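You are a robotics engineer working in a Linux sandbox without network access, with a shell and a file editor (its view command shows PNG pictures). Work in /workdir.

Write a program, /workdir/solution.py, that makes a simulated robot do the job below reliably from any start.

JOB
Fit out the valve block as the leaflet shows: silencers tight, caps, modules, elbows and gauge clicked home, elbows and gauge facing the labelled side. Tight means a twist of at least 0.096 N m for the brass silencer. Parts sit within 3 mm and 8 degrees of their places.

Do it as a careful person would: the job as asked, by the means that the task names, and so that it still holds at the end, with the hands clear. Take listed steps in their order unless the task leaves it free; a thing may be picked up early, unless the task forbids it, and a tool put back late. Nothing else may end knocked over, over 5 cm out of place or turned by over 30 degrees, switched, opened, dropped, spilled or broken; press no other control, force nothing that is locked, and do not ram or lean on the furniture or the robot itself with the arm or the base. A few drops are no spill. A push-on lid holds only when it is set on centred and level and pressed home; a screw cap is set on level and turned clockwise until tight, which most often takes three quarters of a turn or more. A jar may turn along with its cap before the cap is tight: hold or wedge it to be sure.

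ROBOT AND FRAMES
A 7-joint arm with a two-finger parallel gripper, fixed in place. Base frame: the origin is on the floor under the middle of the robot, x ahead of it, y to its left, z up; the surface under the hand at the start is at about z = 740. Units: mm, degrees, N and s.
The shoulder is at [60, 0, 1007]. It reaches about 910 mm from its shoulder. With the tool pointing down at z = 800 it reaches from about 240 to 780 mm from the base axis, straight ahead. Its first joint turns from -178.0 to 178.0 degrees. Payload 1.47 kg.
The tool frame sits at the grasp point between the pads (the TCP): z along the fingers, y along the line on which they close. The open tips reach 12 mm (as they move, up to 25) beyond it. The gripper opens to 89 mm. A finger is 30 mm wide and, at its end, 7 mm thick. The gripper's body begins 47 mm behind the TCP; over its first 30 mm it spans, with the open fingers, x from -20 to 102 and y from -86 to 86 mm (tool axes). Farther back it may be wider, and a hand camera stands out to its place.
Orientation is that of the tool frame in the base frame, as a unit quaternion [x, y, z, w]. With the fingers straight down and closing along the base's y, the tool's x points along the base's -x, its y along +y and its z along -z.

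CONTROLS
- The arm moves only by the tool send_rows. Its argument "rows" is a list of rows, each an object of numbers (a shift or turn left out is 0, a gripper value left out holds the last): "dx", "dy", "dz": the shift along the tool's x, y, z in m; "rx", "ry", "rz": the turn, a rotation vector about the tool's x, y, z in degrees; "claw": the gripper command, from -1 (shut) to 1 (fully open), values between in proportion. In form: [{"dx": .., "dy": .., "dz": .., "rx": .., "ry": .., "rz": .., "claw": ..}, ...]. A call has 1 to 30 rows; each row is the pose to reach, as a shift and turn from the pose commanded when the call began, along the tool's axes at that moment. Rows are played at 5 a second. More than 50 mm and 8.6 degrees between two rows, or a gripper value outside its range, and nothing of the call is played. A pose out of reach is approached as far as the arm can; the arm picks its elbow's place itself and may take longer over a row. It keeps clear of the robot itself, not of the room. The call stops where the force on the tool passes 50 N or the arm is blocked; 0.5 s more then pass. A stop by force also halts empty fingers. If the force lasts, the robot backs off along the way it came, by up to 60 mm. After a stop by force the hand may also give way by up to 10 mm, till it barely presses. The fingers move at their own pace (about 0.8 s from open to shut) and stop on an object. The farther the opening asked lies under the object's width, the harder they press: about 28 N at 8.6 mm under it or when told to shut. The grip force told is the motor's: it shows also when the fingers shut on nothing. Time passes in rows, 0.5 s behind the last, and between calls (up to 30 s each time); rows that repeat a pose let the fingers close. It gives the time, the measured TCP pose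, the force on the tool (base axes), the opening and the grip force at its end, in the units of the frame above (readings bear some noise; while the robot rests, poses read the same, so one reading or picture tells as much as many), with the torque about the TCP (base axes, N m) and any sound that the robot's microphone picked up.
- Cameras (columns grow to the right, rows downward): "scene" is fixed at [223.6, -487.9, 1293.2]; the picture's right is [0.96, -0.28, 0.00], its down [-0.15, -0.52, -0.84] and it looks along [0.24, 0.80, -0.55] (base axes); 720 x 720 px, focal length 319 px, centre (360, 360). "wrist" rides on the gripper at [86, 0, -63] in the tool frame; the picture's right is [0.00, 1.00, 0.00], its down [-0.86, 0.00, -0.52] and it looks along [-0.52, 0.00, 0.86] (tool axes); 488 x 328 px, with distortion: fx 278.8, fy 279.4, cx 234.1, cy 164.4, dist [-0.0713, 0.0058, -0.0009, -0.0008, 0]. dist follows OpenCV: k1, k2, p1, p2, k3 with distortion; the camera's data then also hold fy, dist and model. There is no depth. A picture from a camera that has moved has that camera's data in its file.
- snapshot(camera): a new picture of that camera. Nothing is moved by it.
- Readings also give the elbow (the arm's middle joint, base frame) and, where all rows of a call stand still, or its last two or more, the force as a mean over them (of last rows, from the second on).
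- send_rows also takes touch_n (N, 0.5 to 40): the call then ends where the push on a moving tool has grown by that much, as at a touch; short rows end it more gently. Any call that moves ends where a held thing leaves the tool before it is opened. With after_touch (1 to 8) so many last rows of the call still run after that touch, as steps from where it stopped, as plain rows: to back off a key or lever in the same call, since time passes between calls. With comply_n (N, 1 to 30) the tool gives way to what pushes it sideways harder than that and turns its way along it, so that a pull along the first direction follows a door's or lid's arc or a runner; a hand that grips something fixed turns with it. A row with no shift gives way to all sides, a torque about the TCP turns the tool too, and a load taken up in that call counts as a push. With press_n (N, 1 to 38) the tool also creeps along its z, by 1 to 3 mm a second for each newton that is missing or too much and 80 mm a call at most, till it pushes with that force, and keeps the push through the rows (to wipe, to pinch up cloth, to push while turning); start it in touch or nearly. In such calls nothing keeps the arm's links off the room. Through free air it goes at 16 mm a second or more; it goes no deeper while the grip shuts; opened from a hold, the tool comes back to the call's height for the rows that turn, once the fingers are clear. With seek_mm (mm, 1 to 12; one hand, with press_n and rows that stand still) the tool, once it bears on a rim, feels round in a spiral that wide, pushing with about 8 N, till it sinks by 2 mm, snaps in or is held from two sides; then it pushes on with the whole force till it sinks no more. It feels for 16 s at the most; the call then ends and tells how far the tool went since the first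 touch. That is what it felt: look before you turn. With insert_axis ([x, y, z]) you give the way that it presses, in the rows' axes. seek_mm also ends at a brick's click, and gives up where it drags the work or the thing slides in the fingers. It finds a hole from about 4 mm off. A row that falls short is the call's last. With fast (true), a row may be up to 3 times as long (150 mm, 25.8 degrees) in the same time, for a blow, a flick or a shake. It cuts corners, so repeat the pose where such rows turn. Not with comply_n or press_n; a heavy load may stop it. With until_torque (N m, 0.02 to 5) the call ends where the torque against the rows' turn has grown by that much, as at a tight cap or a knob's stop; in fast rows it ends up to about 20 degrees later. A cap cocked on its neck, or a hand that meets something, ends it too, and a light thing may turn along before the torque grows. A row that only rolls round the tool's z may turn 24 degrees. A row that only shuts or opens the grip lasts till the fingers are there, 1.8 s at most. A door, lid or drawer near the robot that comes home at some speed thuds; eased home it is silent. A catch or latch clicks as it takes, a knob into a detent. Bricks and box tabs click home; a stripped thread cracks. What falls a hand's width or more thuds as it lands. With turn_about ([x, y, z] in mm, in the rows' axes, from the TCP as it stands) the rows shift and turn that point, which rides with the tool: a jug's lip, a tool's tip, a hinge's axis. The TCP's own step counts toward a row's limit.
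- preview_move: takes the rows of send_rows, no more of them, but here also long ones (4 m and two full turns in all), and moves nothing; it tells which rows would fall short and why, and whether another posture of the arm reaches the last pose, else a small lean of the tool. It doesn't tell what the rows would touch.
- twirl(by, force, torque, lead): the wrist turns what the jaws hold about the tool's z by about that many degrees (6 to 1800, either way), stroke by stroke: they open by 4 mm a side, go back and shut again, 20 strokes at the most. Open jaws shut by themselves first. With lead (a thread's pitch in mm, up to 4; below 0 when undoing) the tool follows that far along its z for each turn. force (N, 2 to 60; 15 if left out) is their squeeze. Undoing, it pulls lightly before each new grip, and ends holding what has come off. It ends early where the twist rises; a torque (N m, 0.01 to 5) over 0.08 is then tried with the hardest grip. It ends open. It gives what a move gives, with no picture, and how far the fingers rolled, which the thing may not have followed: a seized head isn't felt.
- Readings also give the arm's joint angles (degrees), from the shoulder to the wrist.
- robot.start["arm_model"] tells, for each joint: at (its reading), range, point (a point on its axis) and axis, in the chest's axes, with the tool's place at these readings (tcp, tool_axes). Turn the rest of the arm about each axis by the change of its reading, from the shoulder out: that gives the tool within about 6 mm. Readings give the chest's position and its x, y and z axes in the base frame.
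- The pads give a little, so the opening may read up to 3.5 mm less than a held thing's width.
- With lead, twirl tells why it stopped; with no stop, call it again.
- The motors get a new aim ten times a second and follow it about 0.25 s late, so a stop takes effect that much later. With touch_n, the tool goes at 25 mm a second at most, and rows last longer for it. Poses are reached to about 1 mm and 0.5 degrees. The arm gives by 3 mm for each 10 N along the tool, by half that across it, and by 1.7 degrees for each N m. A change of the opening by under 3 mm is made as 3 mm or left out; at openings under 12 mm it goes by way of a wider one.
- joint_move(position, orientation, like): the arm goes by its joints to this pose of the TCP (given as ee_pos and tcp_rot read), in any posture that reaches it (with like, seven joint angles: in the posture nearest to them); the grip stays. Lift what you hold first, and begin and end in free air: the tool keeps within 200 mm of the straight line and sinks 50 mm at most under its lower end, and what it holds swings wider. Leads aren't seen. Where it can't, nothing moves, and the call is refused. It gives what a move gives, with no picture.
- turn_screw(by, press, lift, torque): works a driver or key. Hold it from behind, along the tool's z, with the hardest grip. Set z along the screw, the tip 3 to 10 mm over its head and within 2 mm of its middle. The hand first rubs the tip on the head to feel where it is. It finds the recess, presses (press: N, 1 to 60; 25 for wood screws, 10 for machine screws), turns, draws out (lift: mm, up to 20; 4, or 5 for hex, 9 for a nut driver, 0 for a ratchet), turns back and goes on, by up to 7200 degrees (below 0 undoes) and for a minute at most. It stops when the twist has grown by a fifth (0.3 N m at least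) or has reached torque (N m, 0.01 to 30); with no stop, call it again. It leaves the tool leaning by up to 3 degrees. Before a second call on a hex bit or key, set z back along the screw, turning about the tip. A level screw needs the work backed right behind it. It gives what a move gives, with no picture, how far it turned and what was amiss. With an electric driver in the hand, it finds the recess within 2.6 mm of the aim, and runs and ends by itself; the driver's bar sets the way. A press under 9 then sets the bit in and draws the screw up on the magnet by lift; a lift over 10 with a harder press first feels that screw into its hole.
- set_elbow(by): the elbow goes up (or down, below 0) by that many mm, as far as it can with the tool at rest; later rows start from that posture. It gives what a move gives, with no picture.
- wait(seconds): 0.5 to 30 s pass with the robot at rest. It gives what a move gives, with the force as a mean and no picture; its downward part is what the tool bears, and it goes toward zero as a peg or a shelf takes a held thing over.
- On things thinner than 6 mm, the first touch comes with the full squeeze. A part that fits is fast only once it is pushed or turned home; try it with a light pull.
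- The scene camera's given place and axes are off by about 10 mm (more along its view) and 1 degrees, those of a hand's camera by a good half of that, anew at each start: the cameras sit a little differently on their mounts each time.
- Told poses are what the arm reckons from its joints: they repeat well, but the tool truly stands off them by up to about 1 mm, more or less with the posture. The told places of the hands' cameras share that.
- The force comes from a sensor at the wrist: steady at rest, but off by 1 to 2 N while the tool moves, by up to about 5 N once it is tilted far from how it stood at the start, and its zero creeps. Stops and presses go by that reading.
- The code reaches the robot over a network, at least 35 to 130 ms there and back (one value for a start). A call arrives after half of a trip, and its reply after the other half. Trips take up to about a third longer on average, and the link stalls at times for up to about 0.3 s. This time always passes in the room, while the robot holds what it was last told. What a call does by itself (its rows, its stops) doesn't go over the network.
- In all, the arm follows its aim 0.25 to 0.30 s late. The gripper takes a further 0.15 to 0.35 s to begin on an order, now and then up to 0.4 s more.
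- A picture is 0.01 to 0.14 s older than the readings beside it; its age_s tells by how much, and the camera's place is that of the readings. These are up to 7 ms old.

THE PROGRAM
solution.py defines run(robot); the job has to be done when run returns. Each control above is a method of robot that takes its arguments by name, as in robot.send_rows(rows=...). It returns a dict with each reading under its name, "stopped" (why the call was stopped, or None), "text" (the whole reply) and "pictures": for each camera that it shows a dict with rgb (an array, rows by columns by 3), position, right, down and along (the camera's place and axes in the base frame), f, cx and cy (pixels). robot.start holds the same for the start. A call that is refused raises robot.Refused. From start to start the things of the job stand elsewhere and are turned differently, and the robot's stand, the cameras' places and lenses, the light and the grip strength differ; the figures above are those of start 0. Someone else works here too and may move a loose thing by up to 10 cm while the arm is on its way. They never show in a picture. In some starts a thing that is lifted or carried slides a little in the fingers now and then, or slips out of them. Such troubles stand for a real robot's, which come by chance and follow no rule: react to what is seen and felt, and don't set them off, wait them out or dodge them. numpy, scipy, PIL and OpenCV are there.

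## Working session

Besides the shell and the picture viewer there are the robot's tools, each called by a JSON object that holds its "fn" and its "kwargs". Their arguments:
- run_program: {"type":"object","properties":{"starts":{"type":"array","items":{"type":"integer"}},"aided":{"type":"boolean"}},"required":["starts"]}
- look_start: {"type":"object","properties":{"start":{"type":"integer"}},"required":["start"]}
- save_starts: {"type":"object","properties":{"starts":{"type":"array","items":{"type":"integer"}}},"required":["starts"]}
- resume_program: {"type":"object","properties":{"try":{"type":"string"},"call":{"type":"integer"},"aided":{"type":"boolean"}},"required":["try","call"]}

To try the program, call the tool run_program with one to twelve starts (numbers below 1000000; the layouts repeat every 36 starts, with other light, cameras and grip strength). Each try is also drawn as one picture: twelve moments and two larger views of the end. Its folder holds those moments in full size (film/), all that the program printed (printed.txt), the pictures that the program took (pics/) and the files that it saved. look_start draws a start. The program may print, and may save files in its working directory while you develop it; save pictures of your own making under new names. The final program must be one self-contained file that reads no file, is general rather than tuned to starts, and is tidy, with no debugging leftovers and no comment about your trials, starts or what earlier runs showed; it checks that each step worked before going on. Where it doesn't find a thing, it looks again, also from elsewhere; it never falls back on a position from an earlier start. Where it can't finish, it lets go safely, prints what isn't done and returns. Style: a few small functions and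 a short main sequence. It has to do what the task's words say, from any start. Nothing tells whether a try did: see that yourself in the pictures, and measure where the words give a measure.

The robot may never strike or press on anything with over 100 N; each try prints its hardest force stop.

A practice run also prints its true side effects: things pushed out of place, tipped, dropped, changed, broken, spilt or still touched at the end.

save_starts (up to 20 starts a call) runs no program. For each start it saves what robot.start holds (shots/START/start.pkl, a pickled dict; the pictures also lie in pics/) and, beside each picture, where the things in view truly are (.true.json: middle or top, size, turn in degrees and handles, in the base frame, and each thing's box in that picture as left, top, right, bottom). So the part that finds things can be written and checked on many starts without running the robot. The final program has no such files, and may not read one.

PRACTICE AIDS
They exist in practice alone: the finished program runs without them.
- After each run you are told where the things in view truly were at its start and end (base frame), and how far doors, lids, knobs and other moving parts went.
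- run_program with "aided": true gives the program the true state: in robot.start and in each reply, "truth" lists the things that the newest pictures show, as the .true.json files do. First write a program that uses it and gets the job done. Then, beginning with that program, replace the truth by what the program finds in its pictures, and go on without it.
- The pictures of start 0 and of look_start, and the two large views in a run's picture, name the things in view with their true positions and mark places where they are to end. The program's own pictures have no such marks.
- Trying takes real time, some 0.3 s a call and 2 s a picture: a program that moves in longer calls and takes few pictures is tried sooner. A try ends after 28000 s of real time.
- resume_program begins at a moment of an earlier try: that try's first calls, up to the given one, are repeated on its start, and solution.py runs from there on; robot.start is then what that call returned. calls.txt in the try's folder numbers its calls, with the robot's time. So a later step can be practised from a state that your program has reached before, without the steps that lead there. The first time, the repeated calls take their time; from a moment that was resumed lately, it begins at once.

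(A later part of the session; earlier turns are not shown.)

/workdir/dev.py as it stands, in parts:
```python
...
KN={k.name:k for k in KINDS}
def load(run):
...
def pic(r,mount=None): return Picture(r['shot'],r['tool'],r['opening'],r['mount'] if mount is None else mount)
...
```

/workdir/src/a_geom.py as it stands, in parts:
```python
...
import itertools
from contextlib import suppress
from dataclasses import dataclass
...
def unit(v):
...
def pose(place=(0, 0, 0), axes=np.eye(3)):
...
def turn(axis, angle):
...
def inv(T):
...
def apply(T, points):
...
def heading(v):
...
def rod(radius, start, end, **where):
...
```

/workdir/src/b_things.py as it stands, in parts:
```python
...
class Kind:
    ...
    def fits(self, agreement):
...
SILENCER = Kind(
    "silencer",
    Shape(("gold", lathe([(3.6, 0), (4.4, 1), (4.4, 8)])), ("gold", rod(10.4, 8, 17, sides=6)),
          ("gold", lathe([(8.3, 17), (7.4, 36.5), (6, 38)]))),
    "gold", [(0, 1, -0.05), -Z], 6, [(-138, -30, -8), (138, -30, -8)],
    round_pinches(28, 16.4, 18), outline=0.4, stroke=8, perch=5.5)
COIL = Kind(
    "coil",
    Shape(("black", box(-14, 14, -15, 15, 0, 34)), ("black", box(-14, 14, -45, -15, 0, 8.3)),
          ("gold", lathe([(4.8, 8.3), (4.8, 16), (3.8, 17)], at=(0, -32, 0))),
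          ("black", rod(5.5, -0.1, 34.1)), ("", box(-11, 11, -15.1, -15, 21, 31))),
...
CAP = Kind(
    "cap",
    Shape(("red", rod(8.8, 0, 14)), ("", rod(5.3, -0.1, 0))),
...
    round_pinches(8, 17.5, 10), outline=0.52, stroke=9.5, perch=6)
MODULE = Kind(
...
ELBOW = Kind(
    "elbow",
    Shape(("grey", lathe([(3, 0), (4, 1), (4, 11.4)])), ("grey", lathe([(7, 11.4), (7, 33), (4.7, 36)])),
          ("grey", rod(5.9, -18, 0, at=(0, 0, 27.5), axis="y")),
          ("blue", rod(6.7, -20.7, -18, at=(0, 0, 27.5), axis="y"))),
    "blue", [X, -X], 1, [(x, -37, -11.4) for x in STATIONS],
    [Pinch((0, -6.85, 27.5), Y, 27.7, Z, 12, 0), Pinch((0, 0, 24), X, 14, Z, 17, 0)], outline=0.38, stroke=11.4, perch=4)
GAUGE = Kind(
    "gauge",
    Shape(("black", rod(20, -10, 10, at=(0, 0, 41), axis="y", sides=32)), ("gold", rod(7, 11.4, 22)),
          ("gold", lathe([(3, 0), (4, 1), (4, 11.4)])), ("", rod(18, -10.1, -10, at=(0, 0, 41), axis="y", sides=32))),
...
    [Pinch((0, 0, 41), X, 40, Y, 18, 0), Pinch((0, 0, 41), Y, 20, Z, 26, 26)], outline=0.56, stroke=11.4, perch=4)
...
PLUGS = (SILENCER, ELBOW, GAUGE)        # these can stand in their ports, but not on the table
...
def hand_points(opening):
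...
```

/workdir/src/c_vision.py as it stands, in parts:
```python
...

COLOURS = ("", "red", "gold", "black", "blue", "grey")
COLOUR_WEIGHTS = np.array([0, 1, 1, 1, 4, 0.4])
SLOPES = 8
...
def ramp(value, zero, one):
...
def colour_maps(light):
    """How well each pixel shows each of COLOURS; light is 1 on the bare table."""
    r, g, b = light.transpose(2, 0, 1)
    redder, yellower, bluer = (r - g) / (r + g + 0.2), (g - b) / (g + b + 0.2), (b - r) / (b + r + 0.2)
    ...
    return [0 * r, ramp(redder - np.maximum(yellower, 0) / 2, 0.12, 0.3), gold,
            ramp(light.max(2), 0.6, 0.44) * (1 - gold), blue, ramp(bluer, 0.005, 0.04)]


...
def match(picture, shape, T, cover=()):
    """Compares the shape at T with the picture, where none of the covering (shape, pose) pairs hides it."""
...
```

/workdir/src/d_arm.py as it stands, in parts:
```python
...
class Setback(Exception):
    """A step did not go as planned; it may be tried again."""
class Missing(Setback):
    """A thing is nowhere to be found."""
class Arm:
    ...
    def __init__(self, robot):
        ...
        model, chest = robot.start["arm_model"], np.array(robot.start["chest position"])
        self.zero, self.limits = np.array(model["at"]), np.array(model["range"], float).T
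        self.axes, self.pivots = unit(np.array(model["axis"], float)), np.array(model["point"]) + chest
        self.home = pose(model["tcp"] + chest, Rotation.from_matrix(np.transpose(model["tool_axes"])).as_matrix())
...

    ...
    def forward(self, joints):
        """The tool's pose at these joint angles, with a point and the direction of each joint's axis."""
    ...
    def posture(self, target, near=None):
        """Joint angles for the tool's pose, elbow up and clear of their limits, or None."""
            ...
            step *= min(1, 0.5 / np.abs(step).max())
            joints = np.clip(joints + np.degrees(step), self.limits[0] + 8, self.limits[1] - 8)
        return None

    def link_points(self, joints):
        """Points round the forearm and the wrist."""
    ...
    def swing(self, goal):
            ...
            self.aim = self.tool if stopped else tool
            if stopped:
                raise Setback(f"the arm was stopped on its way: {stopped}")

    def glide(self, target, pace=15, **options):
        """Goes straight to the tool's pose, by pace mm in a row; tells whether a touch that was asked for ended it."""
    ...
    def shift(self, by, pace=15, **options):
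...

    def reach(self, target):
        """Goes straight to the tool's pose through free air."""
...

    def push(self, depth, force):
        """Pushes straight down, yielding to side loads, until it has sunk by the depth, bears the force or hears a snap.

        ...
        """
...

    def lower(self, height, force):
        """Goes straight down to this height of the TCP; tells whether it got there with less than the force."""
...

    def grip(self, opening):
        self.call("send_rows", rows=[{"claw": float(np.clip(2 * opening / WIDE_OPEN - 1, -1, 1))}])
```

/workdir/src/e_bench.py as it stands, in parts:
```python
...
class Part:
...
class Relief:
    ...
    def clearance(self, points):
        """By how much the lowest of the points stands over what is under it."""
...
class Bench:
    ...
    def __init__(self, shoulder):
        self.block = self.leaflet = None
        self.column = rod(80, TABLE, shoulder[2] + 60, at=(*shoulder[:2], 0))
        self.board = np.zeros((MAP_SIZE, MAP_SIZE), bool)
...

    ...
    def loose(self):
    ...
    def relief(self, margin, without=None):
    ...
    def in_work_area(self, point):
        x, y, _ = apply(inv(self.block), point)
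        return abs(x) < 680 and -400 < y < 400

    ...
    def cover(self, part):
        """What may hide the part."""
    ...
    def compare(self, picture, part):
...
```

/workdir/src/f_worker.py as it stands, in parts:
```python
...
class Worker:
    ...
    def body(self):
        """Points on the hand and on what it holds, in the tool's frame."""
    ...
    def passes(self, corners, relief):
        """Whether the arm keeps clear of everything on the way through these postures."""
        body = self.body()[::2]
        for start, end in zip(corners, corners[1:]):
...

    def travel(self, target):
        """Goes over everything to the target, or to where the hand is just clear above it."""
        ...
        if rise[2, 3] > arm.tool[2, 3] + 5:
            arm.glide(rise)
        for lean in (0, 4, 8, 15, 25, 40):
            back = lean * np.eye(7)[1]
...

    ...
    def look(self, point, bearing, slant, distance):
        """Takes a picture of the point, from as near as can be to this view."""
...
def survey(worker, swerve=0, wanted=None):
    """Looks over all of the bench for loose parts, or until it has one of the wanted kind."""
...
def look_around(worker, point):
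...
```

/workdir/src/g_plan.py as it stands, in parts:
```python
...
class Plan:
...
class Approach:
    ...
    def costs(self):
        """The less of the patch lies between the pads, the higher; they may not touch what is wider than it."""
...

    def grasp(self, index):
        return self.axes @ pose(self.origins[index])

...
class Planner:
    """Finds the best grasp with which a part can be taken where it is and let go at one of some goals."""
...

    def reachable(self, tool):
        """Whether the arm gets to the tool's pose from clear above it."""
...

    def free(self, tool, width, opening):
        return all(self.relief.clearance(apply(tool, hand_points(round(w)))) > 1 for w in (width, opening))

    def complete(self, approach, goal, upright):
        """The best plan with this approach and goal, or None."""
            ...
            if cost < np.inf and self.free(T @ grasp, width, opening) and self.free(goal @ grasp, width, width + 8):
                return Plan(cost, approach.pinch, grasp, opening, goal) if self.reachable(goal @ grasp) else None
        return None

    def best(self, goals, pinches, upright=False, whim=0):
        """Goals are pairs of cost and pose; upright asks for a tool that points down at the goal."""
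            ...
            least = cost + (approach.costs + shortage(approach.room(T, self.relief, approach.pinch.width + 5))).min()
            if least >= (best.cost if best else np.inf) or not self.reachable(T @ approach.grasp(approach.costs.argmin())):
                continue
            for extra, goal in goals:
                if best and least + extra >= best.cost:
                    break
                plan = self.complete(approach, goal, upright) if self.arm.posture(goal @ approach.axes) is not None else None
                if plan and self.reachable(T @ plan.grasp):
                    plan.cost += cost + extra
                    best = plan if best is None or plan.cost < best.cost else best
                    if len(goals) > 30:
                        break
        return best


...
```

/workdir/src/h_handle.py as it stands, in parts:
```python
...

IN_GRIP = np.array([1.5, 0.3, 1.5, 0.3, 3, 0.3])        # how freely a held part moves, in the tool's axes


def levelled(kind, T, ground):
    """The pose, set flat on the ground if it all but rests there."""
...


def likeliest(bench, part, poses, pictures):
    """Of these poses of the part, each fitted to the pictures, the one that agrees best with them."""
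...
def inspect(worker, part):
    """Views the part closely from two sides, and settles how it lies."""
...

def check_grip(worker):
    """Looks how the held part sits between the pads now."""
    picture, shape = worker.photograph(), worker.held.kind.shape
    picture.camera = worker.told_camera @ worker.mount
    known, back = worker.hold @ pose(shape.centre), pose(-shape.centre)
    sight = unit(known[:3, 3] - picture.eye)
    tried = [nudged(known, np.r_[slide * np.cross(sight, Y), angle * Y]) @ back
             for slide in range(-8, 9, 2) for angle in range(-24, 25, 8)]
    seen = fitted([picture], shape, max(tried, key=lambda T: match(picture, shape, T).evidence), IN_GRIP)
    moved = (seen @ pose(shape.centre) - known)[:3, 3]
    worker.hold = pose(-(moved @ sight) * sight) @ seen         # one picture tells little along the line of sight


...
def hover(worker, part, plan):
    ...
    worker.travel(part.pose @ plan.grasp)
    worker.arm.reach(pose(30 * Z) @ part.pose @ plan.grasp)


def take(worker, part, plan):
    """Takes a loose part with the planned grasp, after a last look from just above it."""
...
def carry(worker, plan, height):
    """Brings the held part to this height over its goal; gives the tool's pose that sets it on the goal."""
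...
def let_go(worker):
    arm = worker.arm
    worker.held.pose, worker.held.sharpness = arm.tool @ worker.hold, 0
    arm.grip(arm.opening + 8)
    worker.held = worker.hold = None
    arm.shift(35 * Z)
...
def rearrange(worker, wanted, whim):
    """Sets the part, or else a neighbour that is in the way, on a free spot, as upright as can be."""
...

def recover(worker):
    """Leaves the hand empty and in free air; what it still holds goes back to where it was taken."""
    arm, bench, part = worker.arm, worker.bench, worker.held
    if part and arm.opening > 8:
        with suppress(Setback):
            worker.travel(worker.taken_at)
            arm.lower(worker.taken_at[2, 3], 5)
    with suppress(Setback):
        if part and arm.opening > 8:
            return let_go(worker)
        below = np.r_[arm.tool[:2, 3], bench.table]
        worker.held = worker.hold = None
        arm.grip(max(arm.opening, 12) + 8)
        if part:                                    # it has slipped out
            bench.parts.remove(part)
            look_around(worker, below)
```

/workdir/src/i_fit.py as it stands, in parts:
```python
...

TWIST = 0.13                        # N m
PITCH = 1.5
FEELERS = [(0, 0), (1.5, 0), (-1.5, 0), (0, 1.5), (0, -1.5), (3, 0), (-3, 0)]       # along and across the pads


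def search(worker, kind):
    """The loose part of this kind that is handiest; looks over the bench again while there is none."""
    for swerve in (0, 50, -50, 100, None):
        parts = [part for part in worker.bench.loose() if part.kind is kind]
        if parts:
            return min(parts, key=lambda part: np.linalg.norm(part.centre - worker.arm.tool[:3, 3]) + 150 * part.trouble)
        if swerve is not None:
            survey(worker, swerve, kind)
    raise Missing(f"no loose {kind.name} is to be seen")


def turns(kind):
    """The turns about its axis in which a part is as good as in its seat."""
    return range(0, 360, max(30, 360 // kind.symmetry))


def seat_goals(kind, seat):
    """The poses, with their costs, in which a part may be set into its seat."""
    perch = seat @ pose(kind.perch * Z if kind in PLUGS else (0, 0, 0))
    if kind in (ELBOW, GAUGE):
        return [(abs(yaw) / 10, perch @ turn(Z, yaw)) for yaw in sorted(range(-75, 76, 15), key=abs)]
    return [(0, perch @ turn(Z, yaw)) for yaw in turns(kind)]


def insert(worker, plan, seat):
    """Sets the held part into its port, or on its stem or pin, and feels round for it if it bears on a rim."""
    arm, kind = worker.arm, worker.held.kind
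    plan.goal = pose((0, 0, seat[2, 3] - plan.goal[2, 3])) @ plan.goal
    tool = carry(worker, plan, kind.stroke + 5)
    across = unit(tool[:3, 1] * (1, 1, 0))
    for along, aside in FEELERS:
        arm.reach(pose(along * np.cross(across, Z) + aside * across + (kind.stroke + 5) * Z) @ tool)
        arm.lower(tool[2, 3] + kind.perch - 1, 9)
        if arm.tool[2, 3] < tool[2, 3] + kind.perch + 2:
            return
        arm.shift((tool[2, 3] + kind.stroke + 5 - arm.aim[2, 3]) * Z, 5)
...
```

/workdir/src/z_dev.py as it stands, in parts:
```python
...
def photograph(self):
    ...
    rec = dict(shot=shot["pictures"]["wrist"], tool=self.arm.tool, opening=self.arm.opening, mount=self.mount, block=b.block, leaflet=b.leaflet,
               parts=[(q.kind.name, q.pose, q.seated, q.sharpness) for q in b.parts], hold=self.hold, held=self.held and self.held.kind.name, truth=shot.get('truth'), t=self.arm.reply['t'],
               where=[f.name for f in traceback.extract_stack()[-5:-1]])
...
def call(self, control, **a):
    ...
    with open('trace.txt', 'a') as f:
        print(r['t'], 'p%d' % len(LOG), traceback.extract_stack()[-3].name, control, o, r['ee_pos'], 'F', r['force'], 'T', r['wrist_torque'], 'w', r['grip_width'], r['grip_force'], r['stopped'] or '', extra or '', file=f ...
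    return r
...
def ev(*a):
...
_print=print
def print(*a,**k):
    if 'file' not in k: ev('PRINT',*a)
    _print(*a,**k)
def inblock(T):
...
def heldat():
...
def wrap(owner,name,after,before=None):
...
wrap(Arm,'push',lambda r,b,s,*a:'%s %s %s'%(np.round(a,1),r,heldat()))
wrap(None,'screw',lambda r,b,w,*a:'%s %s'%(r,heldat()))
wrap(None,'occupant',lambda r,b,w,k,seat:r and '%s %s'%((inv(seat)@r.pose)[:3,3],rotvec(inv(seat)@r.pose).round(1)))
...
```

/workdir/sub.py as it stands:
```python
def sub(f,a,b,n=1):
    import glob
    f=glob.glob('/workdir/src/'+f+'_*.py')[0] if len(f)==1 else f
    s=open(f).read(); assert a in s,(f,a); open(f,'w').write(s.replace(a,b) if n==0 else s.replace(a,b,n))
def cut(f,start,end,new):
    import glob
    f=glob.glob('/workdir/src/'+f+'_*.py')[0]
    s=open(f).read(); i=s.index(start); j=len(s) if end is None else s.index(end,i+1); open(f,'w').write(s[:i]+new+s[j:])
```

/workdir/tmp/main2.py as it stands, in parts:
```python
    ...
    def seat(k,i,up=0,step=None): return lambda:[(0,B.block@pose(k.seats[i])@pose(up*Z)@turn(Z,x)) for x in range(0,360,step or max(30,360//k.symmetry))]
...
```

```bash
cd /workdir; cat > tmp/e3.py <<'E'
from sub import *
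sub('e','return abs(x) < 680 and -400 < y < 400','return abs(x) < 635 and -248 < y < 420')
sub('e','shoulder[2] + 60, at','shoulder[2] + 20, at')
sub('c','"blue", "grey")','"blue", "grey", "white")')
sub('c','[0, 1, 1, 1, 4, 0.4]','[0, 1, 1, 1, 4, 0.4, 0.5]')
sub('c','blue, ramp(bluer, 0.005, 0.04)]','blue, ramp(bluer, 0.005, 0.04), ramp(light.min(2), 0.42, 0.6)]')
sub('b','("", rod(18, -10.1, -10,','("white", rod(18, -10.1, -10,')
sub('b','stroke=8, perch=5.5','stroke=8, perch=4.5')
sub('b','stroke=9.5, perch=6','stroke=9.5, perch=5')
sub('b','stroke=11.4, perch=4','stroke=11.4, perch=3.5',0)
sub('d','''        self.zero, self.limits = np.array(model["at"]), np.array(model["range"], float).T
''','''        self.zero, self.limits = np.array(model["at"]), np.array(model["range"], float).T + [[8], [-8]]
        self.limits[0, 3] = 38              # a straighter elbow adds no reach
''')
sub('d','self.limits[0] + 8, self.limits[1] - 8)','*self.limits)')
sub('d','''            if stopped:
                self.aim = self.tool
                raise Setback(f"the arm was stopped: {stopped}")
''','''            if stopped or "out of reach" in self.reply["text"]:
                self.aim = self.tool
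                raise Setback(f"the arm was stopped: {stopped or 'out of reach'}")
''')
cut('d','    def reach(self, target):','    def push(','')
sub('d','''    def grip(self, opening):''','''    def confined(self):
        """Whether what the hand holds is kept from moving along the line on which the fingers close."""
        middle, free, across = self.aim, self.force, unit(self.aim[:3, 1] * (1, 1, 0))
        resistance = 0
        for side in (across, -across):
            self.glide(pose(2.2 * side) @ middle, 1.5)
            resistance += (free - self.force) @ side
        self.glide(middle, 1.5)
        return resistance > 5

    def grip(self, opening):''')
cut('f','        body = self.body()[::2]','    def travel(','''        body, needed = self.body()[::2], -np.inf
        for start, end in zip(corners, corners[1:]):
            for joints in np.linspace(start, end, int(np.abs(end - start).max() / 2.5) + 2):
                room = relief.clearance(np.vstack([apply(self.arm.forward(joints)[0], body), self.arm.link_points(joints)]))
                if room < needed:
                    return False
                needed = min(12, max(needed, room - 2))     # from a tight place, it may not get tighter
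        return True

''')
sub('f','''            arm.glide(rise)
''','''            with suppress(Setback) if self.held is None else nullcontext():
                arm.glide(rise)
''')
sub('a','from contextlib import suppress','from contextlib import nullcontext, suppress')
cut('g','    def reachable(self, tool):','    def free(','''    def strain(self, tool):
        """The cost of coming down to the tool's pose with a stretched or a folded arm; infinite where it can't."""
        joints = self.arm.posture(tool)
        if joints is None or self.wide.clearance(self.arm.link_points(joints)) < 15:
            return np.inf
        rise = 60 - min(self.wide.clearance(apply(tool, hand_points(50))), 0)
        over = self.arm.posture(pose(rise * Z) @ tool)
        if over is None or abs(over - joints).max() > 60:
            return np.inf
        return max(0, (60 - over[3]) / 2, joints[3] - 155)

''')
sub('g','''                return Plan(cost, approach.pinch, grasp, opening, goal) if self.reachable(goal @ grasp) else None''',
'''                cost += self.strain(goal @ grasp) + self.strain(T @ grasp)
                return Plan(cost, approach.pinch, grasp, opening, goal) if cost < np.inf else None''')
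sub('g','def complete(self, approach, goal, upright):','def complete(self, approach, goal):')
sub('g','''            if least >= (best.cost if best else np.inf) or not self.reachable(T @ approach.grasp(approach.costs.argmin())):
                continue
''','''            if least >= (best.cost if best else np.inf):
                continue
            least += self.strain(T @ approach.grasp(approach.costs.argmin()))
''')
sub('g','''                if best and least + extra >= best.cost:
                    break
                plan = self.complete(approach, goal, upright) if self.arm.posture(goal @ approach.axes) is not None else None
                if plan and self.reachable(T @ plan.grasp):''','''                if least + extra >= (best.cost if best else np.inf):
                    break
                plan = self.complete(approach, goal) if self.arm.posture(goal @ approach.axes) is not None else None
                if plan:''')
sub('g','''                    if len(goals) > 30:
                        break
''','')
sub('h','arm.reach(','arm.glide(',0)
cut('h','IN_GRIP =','def levelled','')
cut('h','def check_grip(','def grasp(','''def check_grip(worker):
    """Looks whether the held part has slid between the pads, as far as that shows: across the line of sight."""
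    picture, shape = worker.photograph(), worker.held.kind.shape
    picture.camera = worker.told_camera @ worker.mount
    across = np.cross(unit(apply(worker.hold, shape.centre) - picture.eye), Y)
    slides = np.arange(-10, 10.1, 0.25)
    evidence = [match(picture, shape, pose(slide * across) @ worker.hold).evidence for slide in slides]
    slide = slides[np.argmax(evidence)]
    worker.hold = pose((slide - np.clip(slide, -1, 1)) * across) @ worker.hold


''')
cut('h','def recover(',None,'''def recover(worker):
    """Leaves the hand empty, and looks what lies under it. A loose part that it holds goes back to where it was."""
    arm, bench, part = worker.arm, worker.bench, worker.held
    if part and not part.seated and arm.opening > 8:
        with suppress(Setback):
            worker.travel(worker.taken_at)
        with suppress(Setback):
            arm.lower(worker.taken_at[2, 3], 5)
    if part and arm.opening <= 8:                   # it has slipped out
        bench.parts.remove(part)
    with suppress(Setback):
        let_go(worker)
    with suppress(Setback):
        look_around(worker, np.r_[arm.tool[:2, 3], bench.table])
''')
sub('h','''    worker.held.pose, worker.held.sharpness = arm.tool @ worker.hold, 0
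    arm.grip(arm.opening + 8)
''','''    if worker.held:
        worker.held.pose, worker.held.sharpness = arm.tool @ worker.hold, 0
    arm.grip(max(arm.opening, 12) + 8)
''')
cut('i','TWIST =',None,'''TWIST = 0.13                        # N m
PITCH = 1
FEELERS = [(0, 0), (1.5, 0), (-1.5, 0), (0, 1.5), (0, -1.5), (3, 0), (-3, 0)]       # along and across the pads


def search(worker, kind):
    """The loose part of this kind that is handiest; looks over the bench again while there is none."""
    for swerve in (0, 50, -50, 100, None):
        parts = [part for part in worker.bench.loose() if part.kind is kind]
        if parts:
            return min(parts, key=lambda part: np.linalg.norm(part.centre - worker.arm.tool[:3, 3]) + 150 * part.trouble)
        if swerve is not None:
            survey(worker, swerve, kind)
    raise Missing(f"no loose {kind.name} is to be seen")


def seat_goals(kind, seat):
    """The poses, with their costs, in which a part may be set into its seat."""
    perch = seat @ pose(kind.perch * Z if kind in PLUGS else (0, 0, 0))
    if kind in (ELBOW, GAUGE):
        return [(abs(yaw) / 10, perch @ turn(Z, yaw)) for yaw in sorted(range(-75, 76, 15), key=abs)]
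    return [(0, perch @ turn(Z, yaw)) for yaw in range(0, 360, max(30, 360 // kind.symmetry))]


def askew(part, seat):
    """By how many degrees the part is turned from the right way round."""
    step = 360 / part.kind.symmetry
    return 0 if part.kind in (SILENCER, CAP) else (heading((inv(seat) @ part.pose)[:3, 0]) + step / 2) % step - step / 2


def fetch(worker, kind, seat, whim):
    """Takes a loose part so that it can go into the seat, after turning it up or bringing it nearer if need be."""
    for _ in range(6):
        part = search(worker, kind)
        part.trouble += 1
        inspect(worker, part)
        plan = Planner(worker, part).best(seat_goals(kind, seat), kind.pinches, kind not in PLUGS, whim)
        if plan:
            take(worker, part, plan)
            return plan
        rearrange(worker, part, whim)
        part.trouble = 0
    raise Setback(f"no {kind.name} can be brought to its seat")


def insert(worker, plan, seat):
    """Sets the held part into its port, or on its stem or pin, and feels round for it if it bears on a rim."""
    arm, kind = worker.arm, worker.held.kind
    plan.goal = pose((0, 0, seat[2, 3] - plan.goal[2, 3])) @ plan.goal
    tool = carry(worker, plan, kind.stroke + 6)
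    across = unit(tool[:3, 1] * (1, 1, 0))
    for along, aside in FEELERS:
        arm.glide(pose(along * np.cross(across, Z) + aside * across + (kind.stroke + 6) * Z) @ tool)
        arm.lower(tool[2, 3] + kind.perch - 1.5, 9)
        if arm.tool[2, 3] < tool[2, 3] + kind.perch + 4.5 and arm.confined():
            worker.held.seated = True
            return
        arm.shift((tool[2, 3] + kind.stroke + 6 - arm.aim[2, 3]) * Z, 5)
    raise Setback(f"the {kind.name} does not go in")


def regrip(worker, part, seat):
    """Takes a part that stands in its seat from straight above, and turns it the right way round."""
    arm, kind, wrong = worker.arm, part.kind, askew(part, seat)
    height = max((part.pose - seat)[2, 3], 0)
    upright = seat @ turn(Z, heading((inv(seat) @ part.pose)[:3, 0]))
    part.pose = pose(height * Z) @ upright
    plan = Planner(worker, part).best([(0, upright @ turn(Z, -wrong))], kind.pinches, upright=True)
    if plan is None:
        raise Setback(f"there is no way to take the {kind.name} in its seat")
    hover(worker, part, plan)
    grasp(worker, part, plan)
    steps = int(abs(wrong) / 20 + 0.95)
    for _ in range(steps):
        arm.glide(seat @ turn(Z, -wrong / steps) @ inv(seat) @ arm.aim)


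def screw(arm):
    """Turns what the hand holds until it is tight; tells whether it got so."""
    for _ in range(3):
        stopped = arm.call("twirl", by=1200, force=25, torque=TWIST, lead=PITCH)["stopped"]
        arm.aim = arm.tool
        if stopped:
            return "torque asked for" in stopped
    return False


def fasten(worker, seat):
    """Screws or presses the held part home; tells whether it was felt or heard to be so."""
    arm, kind = worker.arm, worker.held.kind
    height = (arm.tool @ worker.hold - seat)[2, 3]
    if kind is SILENCER:
        arm.push(height, 3)
        return screw(arm)
    return arm.push(height + 4, 6 if kind is COIL else 36) or kind is COIL


def occupant(worker, kind, seat):
    """The part that two close views show in the seat, however deep and however turned; else None."""
    bench, part = worker.bench, Part(kind, seat @ pose(kind.perch * Z), seated=True)
    bench.parts = [other for other in bench.parts
                   if other.kind is not kind or np.linalg.norm((other.centre - part.centre)[:2]) > 22] + [part]
    pictures = [worker.look(part.centre, heading(seat[:3, 1]) + swerve, 40, 170) for swerve in (-40, 40)]
    tried = [seat @ pose(up * Z) @ turn(Z, yaw) for up in np.arange(0, kind.stroke, 3) for yaw in range(0, 360 // kind.symmetry, 12)]
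    tried.sort(key=lambda T: -sum(match(picture, kind.shape, T, bench.cover(part)).evidence for picture in pictures))
    part.pose = likeliest(bench, part, tried[:3], pictures)
    if any(kind.fits(bench.compare(picture, part)) for picture in pictures):
        return part
    bench.parts.remove(part)
    return None


def sits(part, seat):
    """Whether the part is in its place."""
    right = seat @ turn(Z, heading((inv(seat) @ part.pose)[:3, 0]) - askew(part, seat))
    return np.linalg.norm(part.centre - apply(right, part.kind.shape.centre)) < 3 and abs(askew(part, seat)) < 5


def fit(worker, kind, seat):
    """Fits a part of this kind into the seat, and tries again after each setback; tells whether it is home."""
    visited = home = False
    for attempt in range(14):
        try:
            part = occupant(worker, kind, seat) if visited else None
            if part and home and sits(part, seat):
                return True
            home = False
            if part:
                regrip(worker, part, seat)
            else:
                visited = False
                plan = fetch(worker, kind, seat, whim=3 * attempt)
                visited = True
                insert(worker, plan, seat)
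            if part or kind not in PLUGS:
                home = fasten(worker, seat)
            let_go(worker)
        except Missing as lack:
            print(f"Giving up: {lack}.")
            return False
        except Setback as setback:
            print(f"Trying again: {setback}.")
            recover(worker)
    return False
''')
sub('src/z_dev.py',"t=self.arm.reply['t'],","t=self.arm.reply['t'], joints=self.arm.joints, board=__import__('zlib').compress(np.packbits(b.board).tobytes()),")
sub('src/z_dev.py',"wrap(None,'screw',lambda r,b,w,*a:'%s %s'%(r,heldat()))","wrap(None,'screw',lambda r,b,*a:'%s %s'%(r,heldat()))\nwrap(Arm,'confined',lambda r,b,*a:r)")
sub('src/z_dev.py',"        print(r['t'], 'p%d'","        if 'heard' in r['text']: ev([l for l in extra if 'heard' in l])\n        print(r['t'], 'p%d'")
sub('src/z_dev.py',"def print(*a,**k):\n    if 'file' not in k: ev('PRINT',*a)\n    _print(*a,**k)","def print(*a,**k):\n    if 'file' not in k: ev('PRINT',*a)\n    else: _print(*a,**k)")
E
python3 tmp/e3.py
cat > tmp/c9.py <<'E'
exec(open('/workdir/dev.py').read())
import sys
for run in sys.argv[1:]:
  out=[]
  for n,r in enumerate(load(run)):
    if r['held']:
        k=KN[r['held']]; p=pic(r); p.camera=inv(r['tool'])@p.camera; H=r['hold']
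        ac=np.cross(unit(apply(H,k.shape.centre)-p.eye),Y); sl=np.arange(-10,10.1,0.25)
        ms=[match(p,k.shape,pose(s*ac)@H) for s in sl]; i=np.argmax([m.evidence for m in ms])
        out.append('%d %s %.2f'%(n,k.name[:4],sl[i]))
  print(run,' | '.join(out))
E
python3 tmp/c9.py 014_start2 014_start5 014_start8 014_start9
```

```text
014_start2 24 sile -0.75 | 30 coil -0.25 | 38 cap 0.00 | 44 modu -0.50 | 48 modu 0.75 | 52 modu 0.25 | 58 elbo -0.50 | 89 gaug -1.75
014_start5 24 sile -0.75 | 28 sile -1.75 | 36 sile 0.50 | 43 sile -1.00 | 47 sile -0.75 | 53 coil -0.50 | 59 cap 0.00 | 65 modu 1.25 | 69 modu -0.50 | 75 elbo -1.50 | 79 elbo -1.50 | 83 elbo -1.50 | 89 gaug -1.00 | 93 gaug -1.00 | 98 gaug -1.00
014_start8 24 sile -0.75 | 30 coil -0.75 | 36 cap -0.50 | 42 modu 1.50 | 47 modu -1.50 | 53 elbo -0.75 | 57 elbo -0.50
014_start9 24 sile -0.25 | 32 coil -1.00 | 38 cap -1.25 | 44 modu -0.50 | 48 modu 1.50 | 52 modu -0.50 | 58 elbo 0.00 | 62 elbo -0.50 | 68 gaug -2.25
```

```bash
cd /workdir && ls && wc -l src/* && cat src/a_geom.py src/b_things.py
```

```text
__pycache__
ba0.py
build.sh
dev.py
devhead.py
k0.py
lib0.py
m1.py
m2.py
m3.py
meas.py
optlib.py
pics
runs
shots
solution.py
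src
start0
sub.py
t0.py
t1.py
t2.py
t3.py
t4.py
t5.py
t6.py
t7.py
tmp
top0.py
view.py
  143 src/a_geom.py
  153 src/b_things.py
  282 src/c_vision.py
  150 src/d_arm.py
  174 src/e_bench.py
  145 src/f_worker.py
  148 src/g_plan.py
  136 src/h_handle.py
  148 src/i_fit.py
   71 src/z_dev.py
 1550 total
"""Fits out the valve block: silencers, coils, caps, modules, elbows and gauge, in the leaflet's order.

Poses are 4 x 4 matrices in the base frame; lengths are in mm and angles in degrees.
"""
import itertools
from contextlib import nullcontext, suppress
from dataclasses import dataclass
from functools import cache, cached_property

import cv2
import numpy as np
from scipy.spatial import ConvexHull
from scipy.spatial.transform import Rotation

X, Y, Z = np.eye(3)


# ---------------------------------------------------------------- geometry

def unit(v):
    return v / np.maximum(np.linalg.norm(v, axis=-1, keepdims=True), 1e-9)


def pose(place=(0, 0, 0), axes=np.eye(3)):
    T = np.eye(4)
    T[:3, :3], T[:3, 3] = axes, place
    return T


def turn(axis, angle):
    return pose(axes=cv2.Rodrigues(np.radians(angle) * np.asarray(axis, float))[0])


def inv(T):
    return pose(-T[:3, :3].T @ T[:3, 3], T[:3, :3].T)


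def apply(T, points):
    return points @ T[:3, :3].T + T[:3, 3]


def rotvec(T):
    return Rotation.from_matrix(T[:3, :3]).as_rotvec(degrees=True)


def heading(v):
    return np.degrees(np.arctan2(v[1], v[0]))


def nudged(T, step):
    """T shifted by step[:3] and turned about its own origin by step[3:], both in the outer frame."""
    return pose(T[:3, 3] + step[:3], turn(step[3:6], 1)[:3, :3] @ T[:3, :3])


def box(x0, x1, y0, y1, z0, z1):
    return np.array(list(itertools.product((x0, x1), (y0, y1), (z0, z1))), float)


def lathe(profile, at=(0, 0, 0), axis="z", sides=20):
    """A round solid from its (radius, height) profile."""
    a = np.linspace(0, 2 * np.pi, sides, endpoint=False)
    points = np.vstack([np.c_[r * np.cos(a), r * np.sin(a), np.full(sides, h)] for r, h in profile])
    return (points[:, [0, 2, 1]] if axis == "y" else points) + at


def rod(radius, start, end, **where):
    return lathe([(radius, start), (radius, end)], **where)


class Shape:
    """A union of convex, coloured solids, with sample points on its edges and faces."""

    def __init__(self, *solids, spacing=1.5):
        self.solids = [points for _, points in solids]
        self.corners = np.vstack(self.solids)
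        self.centre = (self.corners.min(0) + self.corners.max(0)) / 2
        self.radius = np.linalg.norm(self.corners - self.centre, axis=1).max()
        planes, edges, faces, self.colours = [], [], [], []
        for colour, points in solids:
            hull = ConvexHull(points)
            planes.append(np.unique(hull.equations.round(5), axis=0))
            edges += self._edge_samples(hull, spacing)
            samples = self._face_samples(hull, 2 * spacing)
            faces += samples
            self.colours += [colour] * len(samples)
        self.first_planes = np.cumsum([0] + [len(p) for p in planes[:-1]])
        self.planes, self.edges, self.faces = np.vstack(planes), np.array(edges), np.array(faces)
        self.colours, self.spot_area = np.array(self.colours), (2 * spacing) ** 2

    @staticmethod
    def _edge_samples(hull, spacing):
        """Rows of: point, the edge's stretch that it stands for, the normals of the two faces."""
        rows = []
        for i, j in np.ndindex(len(hull.simplices), 3):
            k = hull.neighbors[i, j]
            n, m = hull.equations[i, :3], hull.equations[k, :3]
            if k > i and n @ m < 0.9999:
                a, b = hull.points[np.delete(hull.simplices[i], j)]
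                count = max(1, round(np.linalg.norm(b - a) / spacing))
                rows += [(a + (b - a) * (s + 0.5) / count, (b - a) / count, n, m) for s in range(count)]
        return rows

    @staticmethod
    def _face_samples(hull, spacing):
        """Rows of: point, normal; spread evenly over the surface."""
        rng = np.random.default_rng(0)
        corners = hull.points[hull.simplices]
        area = np.linalg.norm(np.cross(corners[:, 1] - corners[:, 0], corners[:, 2] - corners[:, 0]), axis=1) / 2
        count = int(np.ceil(area.sum() / spacing ** 2))
        chosen = np.searchsorted(np.cumsum(area), (np.arange(count) + 0.5) * area.sum() / count)
        return [(rng.dirichlet((2, 2, 2)) @ corners[i], hull.equations[i, :3]) for i in chosen]

    def distance(self, points):
        """A lower bound of each point's distance from the shape; below 0 inside."""
        heights = points @ self.planes[:, :3].T + self.planes[:, 3]
        return np.maximum.reduceat(heights, self.first_planes, axis=-1).min(-1)

    def hides(self, points, eye):
        """Whether the shape lies between each point and the eye."""
        near = points @ self.planes[:, :3].T + self.planes[:, 3] + 0.08
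        far = self.planes[:, :3] @ eye + self.planes[:, 3] + 0.08
        share = near / (near - far + 1e-12)
        enter = np.where(near > 0, np.where(far > 0, 2, share), 0)
        leave = np.where((near <= 0) & (far > 0), share, 1)
        return (np.maximum.reduceat(enter, self.first_planes, axis=1)
                < np.minimum.reduceat(leave, self.first_planes, axis=1)).any(1)

    def seen_edges(self, eye):
        """The outline and the sharp edges that show from the eye, as points and stretches."""
        points, stretch, n, m = self.edges.transpose(1, 0, 2)
        sight = eye - points
        a, b = (sight * n).sum(1) > 0, (sight * m).sum(1) > 0
        index = np.flatnonzero((a != b) | (a & ((n * m).sum(1) < 0.6)))
        index = index[~self.hides(points[index], eye)]
        return points[index], stretch[index]

    def seen_faces(self, eye):
        """Surface points that show from the eye, their colours and how squarely they face it."""
        points, normals = self.faces.transpose(1, 0, 2)
        facing = (unit(eye - points) * normals).sum(1)
        index = np.flatnonzero(facing > 0.15)
        index = index[~self.hides(points[index], eye)]
        return points[index], self.colours[index], facing[index]


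# ---------------------------------------------------------------- the things of the job
# The block's frame: origin in the middle of its top, x to the right, y away from the labelled side.
# A part's frame: origin under its axis, z up and y to the back when it is fitted.

TABLE = 740
STATIONS = (-78, -26, 26, 78)
BLOCK_HEIGHT = 35
PORTS = [(x, -37, 4.6) for x in STATIONS] + [(-138, -30, 5.2), (138, -30, 5.2), (134, 32, 4.6)]
STEMS = [("", lathe([(5, 0), (5, 43.3), (3.8, 44.5)], at=(x, 34, 0), sides=12)) for x in STATIONS]
RIMS = [("", rod(r, 0, 0.1, at=(x, y, 0))) for x, y, r in PORTS]
PORT_RIMS = Shape(*RIMS)
BLOCK_TOP = Shape(("", box(-160, 160, -55, 55, -0.2, 0)), *STEMS, *RIMS, spacing=4)
BLOCK = Shape(("", box(-160, 160, -55, 55, -35, 0)), ("", box(-177, 177, -61, 61, -35, -29)),
              ("", box(-136, -90, 55, 100, -35, -8)), ("", box(-96, 96, -6, 48, 0, 3)), *STEMS, spacing=20)
LEAFLET = Shape(("", box(-210, 210, 0, 1, 0, 297) @ turn(X, 27)[:3, :3]), spacing=6)
LEAFLET_STEPS = [box(-215, 215, z / 2 - 20, 200, 0, z + 5) for z in range(25, 270, 20)]


def resting(shape, up):
    """The pose in which the shape rests on z = 0, over the origin, with this direction of it pointing up."""
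    up = unit(np.array(up, float))
    across = unit(np.cross(up, X if abs(up[0]) < 0.5 else Y))
    T = pose(axes=np.array([across, np.cross(up, across), up]))
    middle = apply(T, shape.centre)
    return pose((-middle[0], -middle[1], -apply(T, shape.corners)[:, 2].min())) @ T


class Pinch:
    """A way to take a part: the middle between the pads, their closing line and the patch that they may bear on."""

    def __init__(self, middle, closing, width, along, length, breadth, sure=True):
        self.frame = pose(middle, np.transpose([np.cross(closing, along), closing, along]))
        self.patch = np.array(list(itertools.product(np.linspace(-0.5, 0.5, 3) * breadth, [0], np.linspace(-0.5, 0.5, 9) * length)))
        self.width, self.sure = width, sure       # sure: the part doesn't turn as the fingers close


def round_pinches(height, width, length):
    return [Pinch((0, 0, height), turn(Z, yaw)[:3, 0], width, Z, length, 0) for yaw in range(0, 180, 15)]


@dataclass(eq=False)
class Kind:
    name: str
    shape: Shape
    colour: str                 # by which it is spotted
    ups: list                   # how it can rest; the usual way first
    symmetry: int               # in how many turns about its z it looks the same
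    seats: list                 # its places, in the block's frame
    pinches: list
    outline: float              # the share of its edges that shows in a picture, at the least
    stroke: float               # how high over its seat it is when it meets the port, the stem or the pin
    perch: float                # and when it has gone in as far as it does without force

    def __post_init__(self):
        self.rests = [resting(self.shape, up) for up in self.ups]
        self.mark = self.shape.faces[self.shape.colours == self.colour, 0].mean(0)

    def rest_at(self, T):
        """The number of the way of resting that is nearest to the pose, and the part's axis that points up in it."""
        ups = [(number, turn(Z, angle)[:3, :3] @ rest[2, :3]) for number, rest in enumerate(self.rests)
               for angle in range(0, 360, 360 // self.symmetry)]
        return max(ups, key=lambda up: T[2, :3] @ up[1])

    def fits(self, agreement):
        return agreement.colour > 0.6 and agreement.outline > self.outline


SILENCER = Kind(
    "silencer",
    Shape(("gold", lathe([(3.6, 0), (4.4, 1), (4.4, 8)])), ("gold", rod(10.4, 8, 17, sides=6)),
          ("gold", lathe([(8.3, 17), (7.4, 36.5), (6, 38)]))),
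    "gold", [(0, 1, -0.05), -Z], 6, [(-138, -30, -8), (138, -30, -8)],
    round_pinches(28, 16.4, 18), outline=0.4, stroke=8, perch=4.5)
COIL = Kind(
    "coil",
    Shape(("black", box(-14, 14, -15, 15, 0, 34)), ("black", box(-14, 14, -45, -15, 0, 8.3)),
          ("gold", lathe([(4.8, 8.3), (4.8, 16), (3.8, 17)], at=(0, -32, 0))),
          ("black", rod(5.5, -0.1, 34.1)), ("", box(-11, 11, -15.1, -15, 21, 31))),
    "black", [Z, X, -X, -Y, -Z, (0, 0.65, -0.76)], 1, [(x, 34, 1) for x in STATIONS],
    [Pinch((0, -2, 21), X, 28, Z, 22, 22), Pinch((0, 0, 27), Y, 30, Z, 12, 22), Pinch((0, 0, 17), Z, 34, Y, 24, 22)],
    outline=0.56, stroke=43.5, perch=0)
CAP = Kind(
    "cap",
    Shape(("red", rod(8.8, 0, 14)), ("", rod(5.3, -0.1, 0))),
    "red", [Z, X, -Z], 36, [(x, 34, 35) for x in STATIONS],
    round_pinches(8, 17.5, 10), outline=0.52, stroke=9.5, perch=5)
MODULE = Kind(
    "module",
    Shape(("gold", box(-10, 10, -10, 10, 0, 8.5)), ("gold", box(-10, 10, -10, 10, 8.5, 25)),
          ("", rod(5.4, -0.1, 0)), ("", rod(2.5, 25, 26))),
    "gold", [Y, Z, -Z], 4, [(x, 2, 10) for x in STATIONS],
    [Pinch((0, 0, 15), X, 20, Z, 18, 16), Pinch((0, 0, 15), Y, 20, Z, 18, 16)], outline=0.45, stroke=8, perch=5)
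ELBOW = Kind(
    "elbow",
    Shape(("grey", lathe([(3, 0), (4, 1), (4, 11.4)])), ("grey", lathe([(7, 11.4), (7, 33), (4.7, 36)])),
          ("grey", rod(5.9, -18, 0, at=(0, 0, 27.5), axis="y")),
          ("blue", rod(6.7, -20.7, -18, at=(0, 0, 27.5), axis="y"))),
    "blue", [X, -X], 1, [(x, -37, -11.4) for x in STATIONS],
    [Pinch((0, -6.85, 27.5), Y, 27.7, Z, 12, 0), Pinch((0, 0, 24), X, 14, Z, 17, 0)], outline=0.38, stroke=11.4, perch=3.5)
GAUGE = Kind(
    "gauge",
    Shape(("black", rod(20, -10, 10, at=(0, 0, 41), axis="y", sides=32)), ("gold", rod(7, 11.4, 22)),
          ("gold", lathe([(3, 0), (4, 1), (4, 11.4)])), ("white", rod(18, -10.1, -10, at=(0, 0, 41), axis="y", sides=32))),
    "black", [Y, -Y, (0.91, 0, 0.41), (-0.91, 0, 0.41)], 1, [(134, 32, -11.4)],
    [Pinch((0, 0, 41), X, 40, Y, 18, 0), Pinch((0, 0, 41), Y, 20, Z, 26, 26)], outline=0.56, stroke=11.4, perch=3.5)
KINDS = (SILENCER, COIL, CAP, MODULE, ELBOW, GAUGE)
PLUGS = (SILENCER, ELBOW, GAUGE)        # these can stand in their ports, but not on the table


def tip_reach(opening):
    """How far the fingertips stand beyond the TCP."""
    return np.sqrt(52.9 ** 2 - ((opening - 20) / 2) ** 2) - 27.4


def finger_boxes(opening):
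    """Both fingers, as boxes in the tool's frame."""
    tip, y = tip_reach(opening), opening / 2
    boxes = [box(-15.5, 15.5, y, y + 7, tip - 42, tip), box(-8, 8, y, y + 13, tip - 42, tip - 11),
             box(-14, 14, y, y + 17, tip - 75, tip - 42), box(-7, 7, y, 53 + 0.72 * y, tip - 80, tip - 52)]
    return [points * (1, side, 1) for points in boxes for side in (1, -1)]


HAND_BOXES = [box(-25, 25, -52, 52, -77, -47), box(-37, 37, -52, 52, -160, -77), box(-57, -30, -22, 22, -120, -80),
              box(66, 97, -19, 19, -103, -60), box(97, 109, -19, 19, -103, -68), box(37, 66, -12, 12, -130, -85),
              box(-42, 42, -42, 42, -220, -160)]


def skin(corners, spacing):
    """Points all over a box."""
    low, high = corners.min(0), corners.max(0)
    points = np.array(list(itertools.product(*(np.linspace(a, b, int((b - a) / spacing) + 2) for a, b in zip(low, high)))))
    return points[((points == low) | (points == high)).any(1)]


@cache
def finger_points(opening):
    return np.vstack([skin(corners, 4) for corners in finger_boxes(opening)[:4]])


@cache
def finger_tips(opening):
    """Points on the lower edges of the pads and of their backs."""
    tip, y = tip_reach(opening), opening / 2
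    pads = [(x, y + out, tip) for x in np.linspace(-15.5, 15.5, 5) for out in (0, 7)]
    points = np.array(pads + [(x, y + 7, tip - 20) for x in (-15.5, 15.5)] + [(x, y + 13, tip - 11) for x in (-8, 0, 8)])
    return np.vstack([points, points * (1, -1, 1)])


@cache
def hand_points(opening):
    return np.vstack([finger_points(opening)] + [skin(corners, 9) for corners in finger_boxes(opening)[4:] + HAND_BOXES])
```

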